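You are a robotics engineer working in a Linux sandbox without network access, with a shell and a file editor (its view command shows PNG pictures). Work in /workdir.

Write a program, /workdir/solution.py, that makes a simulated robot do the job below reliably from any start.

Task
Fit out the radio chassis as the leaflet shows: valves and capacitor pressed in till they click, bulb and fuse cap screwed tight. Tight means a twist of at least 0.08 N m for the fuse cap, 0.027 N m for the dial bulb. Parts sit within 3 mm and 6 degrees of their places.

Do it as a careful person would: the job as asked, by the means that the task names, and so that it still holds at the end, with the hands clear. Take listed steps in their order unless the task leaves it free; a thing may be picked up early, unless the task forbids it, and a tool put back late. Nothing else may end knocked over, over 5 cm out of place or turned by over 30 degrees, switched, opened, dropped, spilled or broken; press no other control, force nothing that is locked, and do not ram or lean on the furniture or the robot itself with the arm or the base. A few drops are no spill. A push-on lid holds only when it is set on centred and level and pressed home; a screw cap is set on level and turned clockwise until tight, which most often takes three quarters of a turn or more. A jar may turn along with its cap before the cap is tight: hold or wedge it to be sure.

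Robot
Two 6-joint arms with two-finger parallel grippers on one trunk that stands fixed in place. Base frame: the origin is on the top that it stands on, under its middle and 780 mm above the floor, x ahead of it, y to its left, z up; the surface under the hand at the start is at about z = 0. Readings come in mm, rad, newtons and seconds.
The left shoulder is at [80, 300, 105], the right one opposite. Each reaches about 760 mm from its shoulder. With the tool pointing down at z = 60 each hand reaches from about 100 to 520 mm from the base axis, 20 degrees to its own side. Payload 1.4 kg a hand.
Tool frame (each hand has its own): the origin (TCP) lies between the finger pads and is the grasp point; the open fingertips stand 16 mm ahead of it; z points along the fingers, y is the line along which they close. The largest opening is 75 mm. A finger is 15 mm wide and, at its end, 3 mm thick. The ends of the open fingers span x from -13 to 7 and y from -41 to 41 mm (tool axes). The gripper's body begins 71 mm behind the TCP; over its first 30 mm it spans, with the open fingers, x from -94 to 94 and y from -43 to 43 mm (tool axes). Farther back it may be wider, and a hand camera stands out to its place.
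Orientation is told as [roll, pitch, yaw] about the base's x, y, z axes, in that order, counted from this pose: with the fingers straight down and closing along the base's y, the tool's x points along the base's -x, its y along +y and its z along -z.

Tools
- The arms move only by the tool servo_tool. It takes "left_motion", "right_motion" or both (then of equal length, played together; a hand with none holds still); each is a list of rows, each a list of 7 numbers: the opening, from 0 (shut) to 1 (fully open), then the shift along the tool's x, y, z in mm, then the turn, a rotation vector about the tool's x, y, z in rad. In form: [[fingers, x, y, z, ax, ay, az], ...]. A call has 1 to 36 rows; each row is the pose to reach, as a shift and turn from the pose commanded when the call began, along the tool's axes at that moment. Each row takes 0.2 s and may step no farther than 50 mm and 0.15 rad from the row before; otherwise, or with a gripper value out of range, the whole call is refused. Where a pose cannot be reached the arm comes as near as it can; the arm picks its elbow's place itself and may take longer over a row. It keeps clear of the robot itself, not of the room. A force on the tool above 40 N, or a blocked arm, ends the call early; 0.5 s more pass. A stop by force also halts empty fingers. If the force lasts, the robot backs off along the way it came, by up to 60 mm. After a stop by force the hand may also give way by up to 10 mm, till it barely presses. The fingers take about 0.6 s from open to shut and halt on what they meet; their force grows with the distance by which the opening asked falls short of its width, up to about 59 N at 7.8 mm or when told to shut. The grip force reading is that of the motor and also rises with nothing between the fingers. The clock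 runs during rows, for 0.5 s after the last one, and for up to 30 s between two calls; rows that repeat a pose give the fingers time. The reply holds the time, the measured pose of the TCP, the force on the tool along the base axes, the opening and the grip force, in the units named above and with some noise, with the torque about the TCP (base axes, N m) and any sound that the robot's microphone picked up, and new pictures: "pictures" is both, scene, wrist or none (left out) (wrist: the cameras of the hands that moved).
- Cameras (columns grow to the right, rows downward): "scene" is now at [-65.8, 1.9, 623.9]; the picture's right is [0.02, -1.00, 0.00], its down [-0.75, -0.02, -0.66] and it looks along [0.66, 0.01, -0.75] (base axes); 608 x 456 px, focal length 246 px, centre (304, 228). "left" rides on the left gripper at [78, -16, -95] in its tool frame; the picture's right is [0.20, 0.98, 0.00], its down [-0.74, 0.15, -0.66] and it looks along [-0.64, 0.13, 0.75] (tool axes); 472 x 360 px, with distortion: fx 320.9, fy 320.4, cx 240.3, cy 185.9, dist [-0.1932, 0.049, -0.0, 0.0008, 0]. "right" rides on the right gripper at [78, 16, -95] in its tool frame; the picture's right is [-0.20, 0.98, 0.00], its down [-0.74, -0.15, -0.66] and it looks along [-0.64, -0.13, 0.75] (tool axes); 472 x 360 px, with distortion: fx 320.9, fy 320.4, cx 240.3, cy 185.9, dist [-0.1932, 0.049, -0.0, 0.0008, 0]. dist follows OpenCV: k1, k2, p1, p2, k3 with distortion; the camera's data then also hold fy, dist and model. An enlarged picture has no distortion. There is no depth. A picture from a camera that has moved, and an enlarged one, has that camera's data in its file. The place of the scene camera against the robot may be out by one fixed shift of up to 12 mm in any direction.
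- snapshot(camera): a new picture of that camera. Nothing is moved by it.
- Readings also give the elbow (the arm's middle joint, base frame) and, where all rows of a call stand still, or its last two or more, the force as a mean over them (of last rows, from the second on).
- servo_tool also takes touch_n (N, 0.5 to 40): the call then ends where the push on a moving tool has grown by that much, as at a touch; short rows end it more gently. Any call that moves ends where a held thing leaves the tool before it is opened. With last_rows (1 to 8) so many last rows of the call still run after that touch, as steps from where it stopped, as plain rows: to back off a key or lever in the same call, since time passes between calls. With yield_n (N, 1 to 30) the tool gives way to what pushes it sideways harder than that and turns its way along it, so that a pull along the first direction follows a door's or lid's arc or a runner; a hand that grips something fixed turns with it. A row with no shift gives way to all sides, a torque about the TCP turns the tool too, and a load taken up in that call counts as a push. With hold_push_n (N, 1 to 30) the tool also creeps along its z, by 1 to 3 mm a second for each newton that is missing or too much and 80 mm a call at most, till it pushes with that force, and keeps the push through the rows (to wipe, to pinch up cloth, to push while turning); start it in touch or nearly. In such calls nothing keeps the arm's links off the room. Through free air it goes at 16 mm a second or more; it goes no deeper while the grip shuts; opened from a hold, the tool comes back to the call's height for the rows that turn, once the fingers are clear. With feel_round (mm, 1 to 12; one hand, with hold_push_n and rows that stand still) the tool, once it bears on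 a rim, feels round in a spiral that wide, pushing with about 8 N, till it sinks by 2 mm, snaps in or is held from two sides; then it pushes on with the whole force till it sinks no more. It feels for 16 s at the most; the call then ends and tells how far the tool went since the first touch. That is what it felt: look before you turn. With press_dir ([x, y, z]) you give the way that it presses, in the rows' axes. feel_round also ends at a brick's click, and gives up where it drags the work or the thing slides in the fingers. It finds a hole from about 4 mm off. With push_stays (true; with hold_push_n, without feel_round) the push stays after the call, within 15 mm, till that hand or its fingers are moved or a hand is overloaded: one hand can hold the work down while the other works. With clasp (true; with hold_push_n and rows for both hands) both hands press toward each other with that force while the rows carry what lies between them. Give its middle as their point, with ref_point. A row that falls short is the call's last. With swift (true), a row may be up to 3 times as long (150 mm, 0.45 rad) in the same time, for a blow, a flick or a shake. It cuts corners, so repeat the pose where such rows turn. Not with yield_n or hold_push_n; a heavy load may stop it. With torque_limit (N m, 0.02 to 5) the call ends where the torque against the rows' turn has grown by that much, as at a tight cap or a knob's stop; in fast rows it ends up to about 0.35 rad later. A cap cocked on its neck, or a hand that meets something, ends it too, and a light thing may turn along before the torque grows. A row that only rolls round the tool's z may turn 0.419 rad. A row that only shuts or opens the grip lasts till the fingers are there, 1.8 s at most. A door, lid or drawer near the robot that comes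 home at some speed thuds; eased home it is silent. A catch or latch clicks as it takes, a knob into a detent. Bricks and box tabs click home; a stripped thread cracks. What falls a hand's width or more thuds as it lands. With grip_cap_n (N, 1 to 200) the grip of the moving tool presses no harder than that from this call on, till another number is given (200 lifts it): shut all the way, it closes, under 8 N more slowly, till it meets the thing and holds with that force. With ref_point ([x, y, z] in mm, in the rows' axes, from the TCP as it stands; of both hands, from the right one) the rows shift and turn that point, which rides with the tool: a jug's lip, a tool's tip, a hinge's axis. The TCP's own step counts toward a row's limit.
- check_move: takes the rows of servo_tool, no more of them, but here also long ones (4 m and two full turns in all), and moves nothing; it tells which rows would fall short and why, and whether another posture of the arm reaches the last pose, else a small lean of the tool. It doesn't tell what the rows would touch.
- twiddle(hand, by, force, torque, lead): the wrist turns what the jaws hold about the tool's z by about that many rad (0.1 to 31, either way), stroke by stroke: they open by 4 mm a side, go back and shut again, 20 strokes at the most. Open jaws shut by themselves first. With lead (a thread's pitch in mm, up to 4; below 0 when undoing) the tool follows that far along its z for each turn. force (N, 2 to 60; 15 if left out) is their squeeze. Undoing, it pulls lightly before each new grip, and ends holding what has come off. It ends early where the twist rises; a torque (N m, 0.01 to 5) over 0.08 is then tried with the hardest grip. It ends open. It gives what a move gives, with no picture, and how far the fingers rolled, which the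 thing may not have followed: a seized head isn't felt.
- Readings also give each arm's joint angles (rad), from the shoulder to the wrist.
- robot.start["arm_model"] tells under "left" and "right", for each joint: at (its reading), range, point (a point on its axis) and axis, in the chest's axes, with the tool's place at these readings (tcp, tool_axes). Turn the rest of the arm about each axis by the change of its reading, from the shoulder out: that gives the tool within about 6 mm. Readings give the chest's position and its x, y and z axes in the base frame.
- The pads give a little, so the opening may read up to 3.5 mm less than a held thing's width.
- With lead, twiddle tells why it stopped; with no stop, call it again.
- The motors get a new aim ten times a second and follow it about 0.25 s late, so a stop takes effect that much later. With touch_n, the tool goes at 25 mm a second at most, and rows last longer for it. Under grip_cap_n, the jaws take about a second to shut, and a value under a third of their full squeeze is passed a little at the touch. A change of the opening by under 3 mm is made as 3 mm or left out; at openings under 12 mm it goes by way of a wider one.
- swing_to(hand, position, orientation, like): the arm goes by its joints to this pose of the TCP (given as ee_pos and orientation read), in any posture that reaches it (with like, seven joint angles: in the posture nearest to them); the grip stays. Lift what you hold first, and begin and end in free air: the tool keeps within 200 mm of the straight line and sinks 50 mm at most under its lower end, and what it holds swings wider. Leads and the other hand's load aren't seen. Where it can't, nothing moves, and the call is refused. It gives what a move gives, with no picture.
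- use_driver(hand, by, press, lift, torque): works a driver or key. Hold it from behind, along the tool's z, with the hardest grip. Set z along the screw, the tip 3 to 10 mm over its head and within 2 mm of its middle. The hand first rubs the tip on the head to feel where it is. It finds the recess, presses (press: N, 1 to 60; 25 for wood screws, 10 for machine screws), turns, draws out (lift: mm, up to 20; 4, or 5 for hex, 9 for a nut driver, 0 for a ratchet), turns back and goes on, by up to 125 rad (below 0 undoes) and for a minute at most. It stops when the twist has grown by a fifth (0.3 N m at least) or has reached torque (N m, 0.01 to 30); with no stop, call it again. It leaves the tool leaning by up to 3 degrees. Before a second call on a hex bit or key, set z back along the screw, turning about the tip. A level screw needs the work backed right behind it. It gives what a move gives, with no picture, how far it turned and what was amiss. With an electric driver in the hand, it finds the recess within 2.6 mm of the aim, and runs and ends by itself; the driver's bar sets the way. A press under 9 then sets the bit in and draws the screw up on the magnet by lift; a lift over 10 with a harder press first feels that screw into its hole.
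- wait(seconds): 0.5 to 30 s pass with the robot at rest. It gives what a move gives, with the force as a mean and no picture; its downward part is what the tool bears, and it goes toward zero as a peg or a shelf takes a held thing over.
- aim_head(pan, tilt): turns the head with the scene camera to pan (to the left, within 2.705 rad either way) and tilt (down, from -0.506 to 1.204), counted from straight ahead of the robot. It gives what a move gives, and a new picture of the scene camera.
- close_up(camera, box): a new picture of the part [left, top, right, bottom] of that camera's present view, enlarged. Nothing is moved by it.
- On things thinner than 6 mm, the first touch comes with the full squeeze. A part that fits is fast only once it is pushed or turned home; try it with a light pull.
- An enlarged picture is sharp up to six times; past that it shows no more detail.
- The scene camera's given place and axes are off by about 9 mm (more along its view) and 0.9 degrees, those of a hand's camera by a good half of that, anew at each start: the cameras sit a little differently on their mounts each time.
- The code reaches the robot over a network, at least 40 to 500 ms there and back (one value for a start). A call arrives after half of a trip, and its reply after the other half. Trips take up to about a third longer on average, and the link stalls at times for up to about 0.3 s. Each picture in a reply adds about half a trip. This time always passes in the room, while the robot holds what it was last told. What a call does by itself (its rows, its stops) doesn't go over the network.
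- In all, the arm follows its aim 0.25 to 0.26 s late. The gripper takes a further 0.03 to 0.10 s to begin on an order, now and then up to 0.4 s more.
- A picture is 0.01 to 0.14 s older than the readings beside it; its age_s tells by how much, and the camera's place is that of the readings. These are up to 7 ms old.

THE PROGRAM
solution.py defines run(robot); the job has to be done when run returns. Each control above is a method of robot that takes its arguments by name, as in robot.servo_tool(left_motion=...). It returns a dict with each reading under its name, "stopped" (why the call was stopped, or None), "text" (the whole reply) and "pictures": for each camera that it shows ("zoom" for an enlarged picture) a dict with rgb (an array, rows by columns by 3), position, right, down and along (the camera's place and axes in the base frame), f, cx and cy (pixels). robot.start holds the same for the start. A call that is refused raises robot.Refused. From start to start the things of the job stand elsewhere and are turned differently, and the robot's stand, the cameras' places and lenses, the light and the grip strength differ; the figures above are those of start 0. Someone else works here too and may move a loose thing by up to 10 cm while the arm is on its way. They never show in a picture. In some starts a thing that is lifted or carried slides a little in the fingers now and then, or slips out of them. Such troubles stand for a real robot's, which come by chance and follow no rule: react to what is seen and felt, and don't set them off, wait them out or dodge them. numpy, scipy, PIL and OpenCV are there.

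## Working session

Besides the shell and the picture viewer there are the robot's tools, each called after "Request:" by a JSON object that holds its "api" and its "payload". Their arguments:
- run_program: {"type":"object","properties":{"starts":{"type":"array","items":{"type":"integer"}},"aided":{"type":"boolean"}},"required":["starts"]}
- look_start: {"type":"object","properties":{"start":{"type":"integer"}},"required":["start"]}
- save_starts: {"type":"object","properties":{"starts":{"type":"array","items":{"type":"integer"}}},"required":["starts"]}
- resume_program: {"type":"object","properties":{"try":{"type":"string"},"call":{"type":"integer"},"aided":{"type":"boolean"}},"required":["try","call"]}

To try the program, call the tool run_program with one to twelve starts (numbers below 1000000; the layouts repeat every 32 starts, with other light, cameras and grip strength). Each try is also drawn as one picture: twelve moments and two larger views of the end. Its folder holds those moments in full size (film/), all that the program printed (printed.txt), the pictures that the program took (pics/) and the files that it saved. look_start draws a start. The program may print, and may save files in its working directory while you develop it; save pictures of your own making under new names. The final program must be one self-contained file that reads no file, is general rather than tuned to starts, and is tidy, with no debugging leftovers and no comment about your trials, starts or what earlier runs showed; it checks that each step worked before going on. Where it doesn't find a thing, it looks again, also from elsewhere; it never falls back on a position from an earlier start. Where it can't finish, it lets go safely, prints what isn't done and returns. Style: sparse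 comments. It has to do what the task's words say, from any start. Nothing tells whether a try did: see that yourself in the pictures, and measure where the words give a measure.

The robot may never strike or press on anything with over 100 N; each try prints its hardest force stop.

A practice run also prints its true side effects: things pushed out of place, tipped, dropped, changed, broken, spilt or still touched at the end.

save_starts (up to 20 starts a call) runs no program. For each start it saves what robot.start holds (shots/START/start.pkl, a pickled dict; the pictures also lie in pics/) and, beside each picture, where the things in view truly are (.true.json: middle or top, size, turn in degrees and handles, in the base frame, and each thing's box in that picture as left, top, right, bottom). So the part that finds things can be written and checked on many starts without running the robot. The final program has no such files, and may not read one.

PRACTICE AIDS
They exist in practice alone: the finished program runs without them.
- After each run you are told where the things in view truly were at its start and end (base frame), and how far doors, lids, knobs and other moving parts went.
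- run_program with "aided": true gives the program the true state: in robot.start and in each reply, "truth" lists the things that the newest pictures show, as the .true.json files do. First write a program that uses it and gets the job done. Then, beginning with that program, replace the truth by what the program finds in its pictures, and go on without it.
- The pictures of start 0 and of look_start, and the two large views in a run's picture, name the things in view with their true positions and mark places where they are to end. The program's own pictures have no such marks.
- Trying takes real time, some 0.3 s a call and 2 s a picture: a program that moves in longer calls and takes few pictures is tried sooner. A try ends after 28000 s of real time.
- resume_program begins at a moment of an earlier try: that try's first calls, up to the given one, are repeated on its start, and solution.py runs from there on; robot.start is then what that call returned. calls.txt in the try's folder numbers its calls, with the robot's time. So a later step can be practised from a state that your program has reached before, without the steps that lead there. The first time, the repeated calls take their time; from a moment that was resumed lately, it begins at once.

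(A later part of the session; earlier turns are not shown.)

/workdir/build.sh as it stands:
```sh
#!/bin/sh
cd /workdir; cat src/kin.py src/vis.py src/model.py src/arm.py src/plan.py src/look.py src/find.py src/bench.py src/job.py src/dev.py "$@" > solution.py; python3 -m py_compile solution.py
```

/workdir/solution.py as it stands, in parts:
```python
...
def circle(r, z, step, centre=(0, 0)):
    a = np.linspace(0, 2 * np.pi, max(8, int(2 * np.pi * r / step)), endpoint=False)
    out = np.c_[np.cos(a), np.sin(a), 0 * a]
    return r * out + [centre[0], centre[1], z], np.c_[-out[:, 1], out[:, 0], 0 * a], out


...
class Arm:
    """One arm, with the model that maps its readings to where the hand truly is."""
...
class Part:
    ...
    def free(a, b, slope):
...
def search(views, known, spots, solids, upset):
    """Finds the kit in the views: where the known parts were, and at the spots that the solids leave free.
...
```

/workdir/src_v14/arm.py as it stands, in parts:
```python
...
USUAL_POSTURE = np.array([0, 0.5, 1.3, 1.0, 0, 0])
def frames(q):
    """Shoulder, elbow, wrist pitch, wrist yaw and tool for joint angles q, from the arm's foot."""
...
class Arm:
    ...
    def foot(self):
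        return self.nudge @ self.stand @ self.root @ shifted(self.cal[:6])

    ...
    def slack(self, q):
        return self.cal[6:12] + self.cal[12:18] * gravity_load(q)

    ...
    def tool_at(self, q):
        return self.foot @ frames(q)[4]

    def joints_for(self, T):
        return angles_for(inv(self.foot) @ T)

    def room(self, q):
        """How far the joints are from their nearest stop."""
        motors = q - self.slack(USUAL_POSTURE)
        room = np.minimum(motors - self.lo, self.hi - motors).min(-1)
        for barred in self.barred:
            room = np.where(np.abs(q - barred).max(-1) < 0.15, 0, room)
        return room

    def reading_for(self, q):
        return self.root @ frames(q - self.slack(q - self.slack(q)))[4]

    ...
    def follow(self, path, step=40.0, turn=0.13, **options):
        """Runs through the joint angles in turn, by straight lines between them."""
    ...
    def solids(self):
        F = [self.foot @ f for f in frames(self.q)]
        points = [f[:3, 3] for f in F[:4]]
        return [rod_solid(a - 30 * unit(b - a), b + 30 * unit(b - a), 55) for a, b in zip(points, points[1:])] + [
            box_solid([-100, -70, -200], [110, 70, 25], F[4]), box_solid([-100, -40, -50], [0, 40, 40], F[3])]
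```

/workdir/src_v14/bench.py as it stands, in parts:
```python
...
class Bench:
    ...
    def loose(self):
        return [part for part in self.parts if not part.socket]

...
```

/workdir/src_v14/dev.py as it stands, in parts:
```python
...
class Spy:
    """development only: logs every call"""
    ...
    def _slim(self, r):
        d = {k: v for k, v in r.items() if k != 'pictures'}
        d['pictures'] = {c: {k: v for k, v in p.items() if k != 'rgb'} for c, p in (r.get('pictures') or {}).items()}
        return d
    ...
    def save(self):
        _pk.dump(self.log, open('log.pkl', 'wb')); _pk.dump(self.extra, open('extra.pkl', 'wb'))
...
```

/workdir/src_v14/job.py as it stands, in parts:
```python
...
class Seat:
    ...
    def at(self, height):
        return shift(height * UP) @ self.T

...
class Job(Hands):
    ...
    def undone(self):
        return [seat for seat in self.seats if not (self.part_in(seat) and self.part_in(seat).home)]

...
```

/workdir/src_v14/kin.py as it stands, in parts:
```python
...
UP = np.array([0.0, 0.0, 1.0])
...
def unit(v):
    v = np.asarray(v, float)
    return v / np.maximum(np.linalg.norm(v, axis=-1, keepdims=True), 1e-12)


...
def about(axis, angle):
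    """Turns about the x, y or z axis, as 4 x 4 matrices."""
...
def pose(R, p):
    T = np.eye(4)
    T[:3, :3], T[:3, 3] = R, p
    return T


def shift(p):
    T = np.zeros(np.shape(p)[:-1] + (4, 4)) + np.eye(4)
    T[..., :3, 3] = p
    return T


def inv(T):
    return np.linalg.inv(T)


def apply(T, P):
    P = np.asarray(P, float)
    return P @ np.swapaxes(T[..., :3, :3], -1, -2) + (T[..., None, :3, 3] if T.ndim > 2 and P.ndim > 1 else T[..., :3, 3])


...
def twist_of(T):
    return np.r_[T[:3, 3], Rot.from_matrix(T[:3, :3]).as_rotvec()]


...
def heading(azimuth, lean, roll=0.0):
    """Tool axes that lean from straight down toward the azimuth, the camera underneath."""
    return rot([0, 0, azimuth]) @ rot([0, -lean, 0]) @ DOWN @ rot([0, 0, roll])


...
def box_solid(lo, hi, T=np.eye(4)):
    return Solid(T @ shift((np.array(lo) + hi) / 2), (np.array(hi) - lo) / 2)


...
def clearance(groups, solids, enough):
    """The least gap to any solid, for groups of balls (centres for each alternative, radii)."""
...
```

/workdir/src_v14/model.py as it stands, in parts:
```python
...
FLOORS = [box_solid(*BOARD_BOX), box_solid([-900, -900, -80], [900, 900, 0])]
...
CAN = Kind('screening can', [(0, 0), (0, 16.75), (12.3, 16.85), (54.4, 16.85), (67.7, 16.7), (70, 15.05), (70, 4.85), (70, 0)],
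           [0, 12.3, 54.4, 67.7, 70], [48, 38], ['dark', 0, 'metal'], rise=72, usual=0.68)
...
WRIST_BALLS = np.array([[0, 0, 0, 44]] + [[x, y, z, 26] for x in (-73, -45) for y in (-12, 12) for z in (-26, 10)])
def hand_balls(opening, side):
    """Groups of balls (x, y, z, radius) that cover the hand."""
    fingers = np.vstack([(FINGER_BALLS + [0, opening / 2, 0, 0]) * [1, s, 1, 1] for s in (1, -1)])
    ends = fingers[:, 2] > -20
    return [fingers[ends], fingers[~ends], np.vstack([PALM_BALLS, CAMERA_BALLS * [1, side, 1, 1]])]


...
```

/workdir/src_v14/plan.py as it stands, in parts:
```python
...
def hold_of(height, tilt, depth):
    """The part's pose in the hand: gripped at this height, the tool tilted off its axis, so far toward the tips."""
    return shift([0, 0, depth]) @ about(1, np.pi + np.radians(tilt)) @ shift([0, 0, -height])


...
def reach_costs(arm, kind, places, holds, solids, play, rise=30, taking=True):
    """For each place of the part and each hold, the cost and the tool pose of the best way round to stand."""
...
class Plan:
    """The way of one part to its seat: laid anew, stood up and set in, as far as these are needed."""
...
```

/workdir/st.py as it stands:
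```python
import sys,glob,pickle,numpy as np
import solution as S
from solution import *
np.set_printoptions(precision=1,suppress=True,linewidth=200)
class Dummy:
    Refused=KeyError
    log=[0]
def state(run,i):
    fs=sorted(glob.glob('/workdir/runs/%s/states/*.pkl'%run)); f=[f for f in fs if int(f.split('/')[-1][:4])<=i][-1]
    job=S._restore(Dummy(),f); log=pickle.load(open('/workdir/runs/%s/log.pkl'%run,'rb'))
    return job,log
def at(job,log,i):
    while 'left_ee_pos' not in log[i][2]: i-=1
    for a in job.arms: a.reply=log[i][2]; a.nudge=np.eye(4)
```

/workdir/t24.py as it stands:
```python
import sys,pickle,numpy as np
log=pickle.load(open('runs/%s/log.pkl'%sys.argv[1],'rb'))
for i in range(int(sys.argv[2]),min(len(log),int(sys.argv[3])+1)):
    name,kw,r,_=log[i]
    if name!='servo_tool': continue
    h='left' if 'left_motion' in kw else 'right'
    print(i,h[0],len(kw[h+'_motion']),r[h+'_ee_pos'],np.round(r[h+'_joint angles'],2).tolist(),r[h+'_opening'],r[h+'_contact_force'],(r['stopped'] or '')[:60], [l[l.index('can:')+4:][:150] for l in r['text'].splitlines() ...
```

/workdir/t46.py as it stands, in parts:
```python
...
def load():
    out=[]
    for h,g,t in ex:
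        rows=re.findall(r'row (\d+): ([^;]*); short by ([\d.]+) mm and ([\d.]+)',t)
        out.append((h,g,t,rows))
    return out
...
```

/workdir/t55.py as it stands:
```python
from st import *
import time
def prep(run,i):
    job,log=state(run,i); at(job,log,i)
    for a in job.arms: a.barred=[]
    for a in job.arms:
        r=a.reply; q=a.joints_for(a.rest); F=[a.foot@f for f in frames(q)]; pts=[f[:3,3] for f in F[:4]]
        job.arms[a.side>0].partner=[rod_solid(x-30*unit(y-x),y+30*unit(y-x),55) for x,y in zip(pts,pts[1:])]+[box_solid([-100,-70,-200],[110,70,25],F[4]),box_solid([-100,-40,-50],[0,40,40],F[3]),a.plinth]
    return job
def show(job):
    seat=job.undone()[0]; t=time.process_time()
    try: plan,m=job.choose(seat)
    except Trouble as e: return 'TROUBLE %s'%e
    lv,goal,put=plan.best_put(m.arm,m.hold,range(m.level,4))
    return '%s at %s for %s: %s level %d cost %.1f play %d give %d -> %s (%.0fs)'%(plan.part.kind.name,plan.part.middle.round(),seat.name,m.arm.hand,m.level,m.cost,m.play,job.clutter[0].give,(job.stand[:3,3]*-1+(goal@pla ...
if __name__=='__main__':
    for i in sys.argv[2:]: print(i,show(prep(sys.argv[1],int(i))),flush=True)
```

```bash
cd /workdir
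grep -E "^[0-9]+ (move|TROUBLE|DONE)" runs/036_start219/notes.txt | tail -22 | cut -c1-150; ls runs/036_start219/states | tail -9; grep -B4 -A3 "TROUBLE" runs/036_start211/notes.txt | cut -c1-200; n=$(grep TROUBLE runs/036_start211/notes.txt | cut -d' ' -f1); ./py t24.py 036_start211 $((n-3)) $n; grep END runs/036*/notes.txt
```

```text
550 move small valve left level 2 cost 12.3 tilt 80 for middle
564 move small valve right level 1 cost 4.6 tilt -48 for middle
581 move small valve right level 0 cost 0.1 tilt 20 for middle
612 DONE small valve middle
616 move small valve right level 2 cost 12.4 tilt -70 for right
619 TROUBLE the small valve is not where it was
663 move small valve left level 2 cost 16.3 tilt 80 for right
679 move small valve left level 1 cost 4.8 tilt -48 for right
695 move small valve right level 0 cost 0.1 tilt 20 for right
725 DONE small valve right
729 move screening can left level 0 cost 0.2 tilt 20 for left
757 DONE screening can left
761 move screening can right level 0 cost 0.7 tilt 30 for middle
790 DONE screening can middle
794 TROUBLE the screening can cannot be got at
835 TROUBLE the screening can cannot be got at
878 TROUBLE the screening can cannot be got at
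920 TROUBLE the screening can cannot be got at
961 TROUBLE the screening can cannot be got at
1004 TROUBLE the screening can cannot be got at
1046 TROUBLE the screening can cannot be got at
1087 TROUBLE the screening can cannot be got at
0782_insert.pkl
0794_advance.pkl
0835_advance.pkl
0878_advance.pkl
0920_advance.pkl
0961_advance.pkl
1004_advance.pkl
1046_advance.pkl
1087_advance.pkl
540 inspect small valve left 0.82 233 [-0.11  0.37  0.53] 0.0
540 move small valve right level 1 cost 6.8 tilt -48 for middle
543 flip -15.38
543 confirm small valve 0.67 232 moved [-1.18 -0.76  0.21] 0.57
544 TROUBLE the right arm does not get there
586 survey 14 copper coil 0.11 [  92. -278.   37.] [ 0. -0.  1.]; screening can 0.08 [  14. -205.   43.] [0. 0. 1.]; small valve 0.10 [-208.  183.   11.] [-0.6 -0.8 -0. ]; screening can 0.07 [-149.  4
588 move small valve left level 2 cost 8.9 tilt 90 for middle
591 flip -71.55
541 r 11 [346.6, -97.9, 177.9] [0.63, -0.21, 0.0, 1.94, 0.66, 1.68, 0.32] 32.0 [0.6, -0.2, 2.3]  []
542 r 10 [155.2, 62.0, 63.9] [1.35, -0.05, 0.0, 2.29, 0.14, 1.78, 0.53] 32.0 [0.8, -0.7, 3.0]  []
544 r 5 [164.4, 80.3, 34.4] [1.33, 0.07, 0.0, 2.3, -0.0, 1.77, 0.52] 32.0 [-0.7, -3.7, -0.1]  [" row 5 (row 5: the arm would meet the robot's body; short by 6.0 mm and 0.0 rad)"]
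runs/036_start211/notes.txt:938 END t 1748 real 2966 cpu 344 MB 340
runs/036_start212/notes.txt:935 END t 1623 real 2943 cpu 388 MB 337
runs/036_start216/notes.txt:939 END t 1980 real 3360 cpu 567 MB 415
runs/036_start218/notes.txt:920 END t 1688 real 2807 cpu 305 MB 317
runs/036_start219/notes.txt:1087 END t 2341 real 3664 cpu 759 MB 357
runs/036_start221/notes.txt:864 END t 1494 real 2668 cpu 252 MB 320
```

```bash
cd /workdir; cat > t59.py <<'E'
from t55 import *
job=prep('036_start219',794); L,R=job.arms
can=[p for p in job.loose() if p.kind is CAN][0]; print(can.middle,L.foot[:3,3],[(p.kind.name,p.middle) for p in job.loose()])
print(show(job))
tilts=np.r_[-125, -110, -100:-75:10, -70, -62, -55, -48, -40:45:10, 48, 55, 62, 70, 80:105:10, 110, 125]
plan=Plan(job.arms,can,job.undone()[0].at(0),job.solids(can))
holds,_=plan.holds(tilts,CAN.grips,[6])
def report(tag):
    for a in job.arms:
        c=reach_costs(a,CAN,[can.T],holds,plan.solids,10)[0][0].reshape(len(tilts),-1).min(1)
        print(tag,a.hand,[(int(t),round(float(x),1)) for t,x in zip(tilts,c) if np.isfinite(x)])
report('now')
# which limit binds for the left arm?
spins=np.arange(0,6.28,np.pi/12)
for a in job.arms:
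  for tilt in (-55,-40,-20,0,20,40,55,70):
    T=can.T@about(2,spins)@inv(hold_of(48,tilt,6)); out=[]
    for name,st in (('pick',T),('back',T@shift([0,0,-50])),('up',shift(30*UP)@T)):
        q=a.joints_for(st); room=a.room(q); F=[a.foot@f for f in frames(q)]; hand=hand_balls(44,a.side)
        G=[(apply(F[4],b[:,:3]),b[:,3]) for b in hand]; read=a.stand@a.root@frames(q-a.slack(USUAL_POSTURE))[4]
        G2=[(apply(read,b[:,:3]),b[:,3]) for b in hand]
        sh,el=F[0][:,None,:3,3],F[1][:,None,:3,3]; palm,up=G[2][0]-sh,unit(el-sh); al=np.clip((palm*up).sum(-1,keepdims=True),-100,264)
        own=(np.linalg.norm(palm-al*up,axis=-1)-G[2][1]).min(1)-55
        out.append([room,own,clearance(G,[a.plinth]+a.partner,60),clearance(G2,[a.plinth]+a.partner,60)])
    m=np.min(out,0); ok=m[0]>0.04
    if ok.any():
        k=np.argsort(-np.where(ok,np.minimum(np.minimum(m[1],m[2]),m[3]),-999))[:2]; print(a.hand,tilt,ok.sum(),[(round(float(m[0,j]),2),*m[1:,j].round().tolist()) for j in k])
E
./py t59.py
```

```text
[-195.7  393.8   35.3] [-314.2  380.9  104.8] [('copper coil', array([  29.8, -298.4,   36.6])), ('screening can', array([-195.7,  393.8,   35.3])), ('silver coil', array([-39.1, 286. ,  38. ]))]
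TROUBLE the screening can cannot be got at
now left []
now right []
left -55 9 [(0.05, 28.0, -0.0, -15.0), (0.05, -6.0, -0.0, -16.0)]
left -40 14 [(0.05, 21.0, 1.0, -8.0), (0.05, -9.0, 1.0, -10.0)]
left -20 19 [(0.16, 8.0, 6.0, 3.0), (0.17, 24.0, 2.0, -2.0)]
left 0 18 [(0.27, 2.0, 7.0, 4.0), (0.25, 14.0, 1.0, -3.0)]
left 20 12 [(0.11, -0.0, -3.0, -5.0), (0.16, -8.0, -5.0, -6.0)]
right 55 6 [(0.45, 228.0, -1.0, -4.0), (0.64, 238.0, -5.0, -6.0)]
right 70 8 [(0.56, 243.0, -0.0, -4.0), (0.29, 233.0, -0.0, -4.0)]
```

```bash
cd /workdir; cat > exp15.py <<'E'

def run(robot):
    robot = Spy(robot); job = Job(robot); job.stand = np.eye(4)
    for arm in job.arms:
        arm.cal = np.zeros(24)
        arm.follow(arm.joints_for(np.array([pose(heading(0, 0.4), [380, arm.side * 300, 220]), arm.rest])))
    rng = np.random.default_rng(2)
    for arm in job.arms:
        s = arm.side
        q = rng.uniform(arm.lo + [0, 0, 0, 0, 0, 0.25], arm.hi - [0, 0, 0, 0, 0, 0.25], (1500000, 6))
        T = arm.tool_at(q); P = T[:, :3, 3]
        ok = (arm.room(q) > 0.04) & (P[:, 2] < 80) & (P[:, 2] > 5) & (T[:, 2, 2] < -0.2) & (np.abs(T[:, 2, 1]) < 0.6) & (P[:, 0] < 300) & (P[:, 0] > 100) & (s * P[:, 1] < 520)
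        q, T, P = q[ok], T[ok], P[ok]
        F = [arm.foot @ f for f in frames(q)]
        G = [(apply(F[4], b[:, :3]), b[:, 3]) for b in hand_balls(40, s)] + [(apply(F[3], WRIST_BALLS[:, :3]), WRIST_BALLS[:, 3])]
        floor = clearance(G, FLOORS[1:], 10) > 0
        own, other = clearance(G, [arm.plinth], 99), clearance(G, [job.arms[s > 0].plinth], 99)
        mid = clearance(G, [box_solid([-100, -180, 0], [70, 180, 200])], 99)
        up = arm.room(arm.joints_for(shift(60 * UP) @ T)) > 0.03
        sets = [(floor & up & (own < 25) & (own > -45), [0, -0.3, 2.0, 1.2, 0, 0], 520), (floor & up & (other < 20) & (other > -40), [-s * 1.2, 0.3, 1.3, 1.2, 0, 0], 230),
                (floor & up & (mid < 15) & (own > 25) & (other > 20), [-s * 1.0, -0.1, 1.8, 1.0, 0, 0], 250)]
        for k, (chosen, home, count) in enumerate(sets):
            print(arm.hand, k, chosen.sum())
            arm.follow([np.array(home)])
            for g in q[chosen][:count]:
                back = inv(arm.read); down = arm.joints_for(shift(np.linspace(60, 0, 11)[:, None] * UP) @ arm.tool_at(g))
                over = np.clip(down[0] + [0, -0.1, -0.45, 0, 0, 0], arm.lo + 0.1, arm.hi - 0.1)
                path = np.vstack([np.linspace(arm.q, over, 13)[1:], np.linspace(over, down[0], 13)[1:-1], down])
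                rows = [[0.55] + [float(v) for v in twist_of(back @ arm.reading_for(p))] for p in path]
                try: r = robot.check_move(**{arm.hand + '_motion': rows}); robot.extra.append((arm.hand, k, path, r['text']))
                except robot.Refused as e: robot.extra.append((arm.hand, k, path, 'REFUSED ' + str(e)))
        arm.follow([np.array([0, -0.2, 1.3, 1.2, 0, 0])]); arm.follow(arm.joints_for(np.array([arm.rest])))
    _pk.dump([dict({k: v for k, v in vars(a).items() if k not in ('robot', 'partner')}, reply=robot._slim(a.reply)) for a in job.arms], open('arms.pkl', 'wb'))
    robot.save()
E
./build.sh exp15.py
```

```text
(no output)
```

Request:
{"api": "run_program", "payload": {"starts": [219], "aided": true}}

```text
start 219: the program ran to its end; ended at 579 s after 1915 calls; force stops 0; side effects: none; picture: runs/037_start219/film.png
truly, at the start (base frame, mm): radio chassis middle [384.0, -80.0, 59.0], turned -90.0 degrees; screening can middle [390.0, 135.0, 44.0], turned -90.0 degrees; screening can middle [196.0, 313.0, 35.0], turned 56.0 degrees; screening can middle [390.0, -295.0, 44.0], turned -90.0 degrees; silver coil middle [351.0, 206.0, 37.0], turned -20.0 degrees; copper coil middle [419.0, -378.0, 37.0], turned 25.0 degrees; fuse cartridge middle [315.0, -295.0, 27.0], turned -90.0 degrees; small valve middle [321.0, 124.0, 20.0], turned -52.0 degrees; small valve middle [436.0, 322.0, 11.0], turned 93.0 degrees; small valve middle [223.0, 292.0, 11.0], turned 123.0 degrees; large valve middle [465.0, 135.0, 55.0], turned -90.0 degrees; red valve middle [439.0, -301.0, 24.0], turned -149.0 degrees; blue capacitor middle [493.0, -421.0, 24.0], turned 87.0 degrees; radio board middle [390.0, -80.0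, 9.0], turned -90.0 degrees; radio leaflet middle [605.0, -80.0, 133.0], turned -90.0 degrees; number wheel middle [505.0, -570.0, 52.0], turned to 0.0 degrees (shut 0.0, open 270.0)
truly, at the end (base frame, mm): radio chassis middle [384.0, -80.0, 59.0], turned -90.0 degrees; screening can middle [390.0, 135.0, 44.0], turned -90.0 degrees; screening can middle [196.0, 313.0, 35.0], turned 56.0 degrees; screening can middle [390.0, -295.0, 44.0], turned -90.0 degrees; silver coil middle [351.0, 206.0, 37.0], turned -20.0 degrees; copper coil middle [419.0, -378.0, 37.0], turned 25.0 degrees; fuse cartridge middle [315.0, -295.0, 27.0], turned -90.0 degrees; small valve middle [321.0, 124.0, 20.0], turned -52.0 degrees; small valve middle [436.0, 322.0, 11.0], turned 93.0 degrees; small valve middle [223.0, 292.0, 11.0], turned 123.0 degrees; large valve middle [465.0, 135.0, 55.0], turned -90.0 degrees; red valve middle [439.0, -301.0, 24.0], turned -149.0 degrees; blue capacitor middle [493.0, -421.0, 24.0], turned 87.0 degrees; fuse cap middle [301.0, -489.0, 15.0], turned -26.0 degrees; dial bulb middle [238.0, -437.0, 8.0], turned 34.0 degrees; rechargeable battery middle [300.0, -540.0, 25.0], turned -71.0 degrees
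truly, parts that move: number wheel turns from 0 (shut) to 270 (open) degrees: 0 at the start, 0 to 0 on the way, 0 at the end
left 0 2047
left 1 183
left 2 1167
right 0 2139
right 1 180
right 2 1145
```

```bash
cd /workdir; cat > t60.py <<'E'
import re,pickle,collections,numpy as np
from solution import *
np.set_printoptions(precision=2,suppress=True,linewidth=200)
ex=pickle.load(open('runs/037_start219/extra.pkl','rb'))
def make(d):
    o=Arm.__new__(Arm); vars(o).update(d); o.partner=[]; o.nudge=np.eye(4); return o
arms=[make(d) for d in pickle.load(open('runs/037_start219/arms.pkl','rb'))]
good=[]; bad=[]; c=collections.Counter()
for h,k,path,t in ex:
    m=re.search(r'row (\d+): ([^;]*); short by ([\d.]+) mm and ([\d.]+)',t)
    c[(k,m[2][:40] if m else t[:20])]+=1
    if not m: good+=[(h,k,q) for q in path[22:]]; continue
    n=int(m[1])-1
    if 'meet' not in m[2]: continue
    good+=[(h,k,q) for q in path[min(22,n-1):n]]
    if float(m[4])<0.3: bad.append((h,k,path[n],m[2],float(m[3]),n))
if __name__=='__main__':
    print(c,len(good),len(bad))
    im=np.full((2*460,2*700,3),255,np.uint8); z=1.6
    bands=[(0,20),(20,45),(45,75),(75,110)]
    def balls(h,q):
        a=arms[h=='right']; F=[a.foot@f for f in frames(q)]; B=np.vstack(hand_balls(41,a.side))
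        return apply(F[4],B[:,:3])*[1,a.side,1],B[:,3]
    for h,k,q in good:
        for p,rr in zip(*balls(h,q)):
            if p[0]>190: continue
            for j,(a,b) in enumerate(bands):
                dz=max(a-p[2],p[2]-b,0)
                if dz<rr and abs(p[1]-300)<205 and p[0]>-70: cv2.circle(im,(int(j%2*700+350-z*(p[1]-300)),int(j//2*460+330-z*p[0])),int(z*np.sqrt(rr*rr-dz*dz)),(170,170,170),-1)
    for j in range(4):
        o=(j%2*700+350,int(j//2*460+330-z*60)); cv2.circle(im,o,int(92*z),(255,0,0),1); cv2.rectangle(im,(o[0]-160,o[1]-58),(o[0]+160,o[1]+58),(0,150,0),1)
    cv2.imwrite('tmp/free.png',im)
E
./build.sh; ./py t60.py
```

```text
Counter({(0, "the arm would meet the robot's body"): 515, (0, 'every row is in reac'): 508, (2, 'every row is in reac'): 426, (1, 'the arm would meet the other arm'): 197, (1, 'every row is in reac'): 132, (2, "the arm would meet the robot's body"): 66, (1, "the arm would meet the robot's body"): 34, (0, 'joint 4 at its end (1 is at the shoulder'): 11, (2, 'the arm would meet the other arm'): 8, (0, 'joint 6 at its end (1 is at the shoulder'): 6}) 15712 820
```

```bash
cd /workdir && ls && cat t60.py
```

```text
__pycache__
build.sh
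cal2.py
cal3.py
cal_chassis.py
cal_coil.py
cal_dome.py
cal_dome2.py
cal_dome3.py
cal_fing.py
cal_fing2.py
cal_fing3.py
cal_parts.py
cal_parts2.py
chs.py
data.py
dump.py
e1.py
e10.py
e11.py
e12.py
e13.py
e2.py
e3.py
e4.py
e5.py
e6.py
e7.py
e8.py
e9.py
ed1.py
ed2.py
ed3.py
ed4.py
ed5.py
ed6.py
exp1.py
exp10.py
exp11.py
exp12.py
exp13.py
exp14.py
exp15.py
exp2.py
exp3.py
exp4.py
exp5.py
exp6.py
exp7.py
exp8.py
exp9.py
exp_b.py
exp_base.py
f.sh
final.py
layouts.py
lib.py
lib_old.py
mont.py
n.sh
pics
py
recs.py
runs
shots
show_parts.py
solution.py
src
src_old
src_v10
src_v11
src_v12
src_v13
src_v14
src_v2
src_v3
src_v4
src_v5
src_v6
src_v7
src_v8
src_v9
st.py
start0
sub.py
sv.py
t1.py
t10.py
t11.py
t12.py
t12b.py
t13.py
t14.py
t15.py
t16.py
t17.py
t18.py
t19.py
t2.py
t20.py
t21.py
t22.py
t23.py
t24.py
t25.py
t26.py
t27.py
t28.py
t29.py
t3.py
t30.py
t31.py
t32.py
t33.py
t34.py
t35.py
t36.py
t37.py
t38.py
t39.py
t4.py
t40.py
t41.py
t42.py
t43.py
t44.py
t45.py
t46.py
t47.py
t48.py
t49.py
t5.py
t50.py
t51.py
t52.py
t53.py
t54.py
t55.py
t56.py
t57.py
t58.py
t59.py
t6.py
t60.py
t7.py
t8.py
t9.py
t_chassis.py
t_col.py
t_find.py
t_gt.py
t_land.py
t_plan.py
t_survey.py
tmp
tools.py
v.py
import re,pickle,collections,numpy as np
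from solution import *
np.set_printoptions(precision=2,suppress=True,linewidth=200)
ex=pickle.load(open('runs/037_start219/extra.pkl','rb'))
def make(d):
    o=Arm.__new__(Arm); vars(o).update(d); o.partner=[]; o.nudge=np.eye(4); return o
arms=[make(d) for d in pickle.load(open('runs/037_start219/arms.pkl','rb'))]
good=[]; bad=[]; c=collections.Counter()
for h,k,path,t in ex:
    m=re.search(r'row (\d+): ([^;]*); short by ([\d.]+) mm and ([\d.]+)',t)
    c[(k,m[2][:40] if m else t[:20])]+=1
    if not m: good+=[(h,k,q) for q in path[22:]]; continue
    n=int(m[1])-1
    if 'meet' not in m[2]: continue
    good+=[(h,k,q) for q in path[min(22,n-1):n]]
    if float(m[4])<0.3: bad.append((h,k,path[n],m[2],float(m[3]),n))
if __name__=='__main__':
    print(c,len(good),len(bad))
    im=np.full((2*460,2*700,3),255,np.uint8); z=1.6
    bands=[(0,20),(20,45),(45,75),(75,110)]
    def balls(h,q):
        a=arms[h=='right']; F=[a.foot@f for f in frames(q)]; B=np.vstack(hand_balls(41,a.side))
        return apply(F[4],B[:,:3])*[1,a.side,1],B[:,3]
    for h,k,q in good:
        for p,rr in zip(*balls(h,q)):
            if p[0]>190: continue
            for j,(a,b) in enumerate(bands):
                dz=max(a-p[2],p[2]-b,0)
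                if dz<rr and abs(p[1]-300)<205 and p[0]>-70: cv2.circle(im,(int(j%2*700+350-z*(p[1]-300)),int(j//2*460+330-z*p[0])),int(z*np.sqrt(rr*rr-dz*dz)),(170,170,170),-1)
    for j in range(4):
        o=(j%2*700+350,int(j//2*460+330-z*60)); cv2.circle(im,o,int(92*z),(255,0,0),1); cv2.rectangle(im,(o[0]-160,o[1]-58),(o[0]+160,o[1]+58),(0,150,0),1)
    cv2.imwrite('tmp/free.png',im)
```

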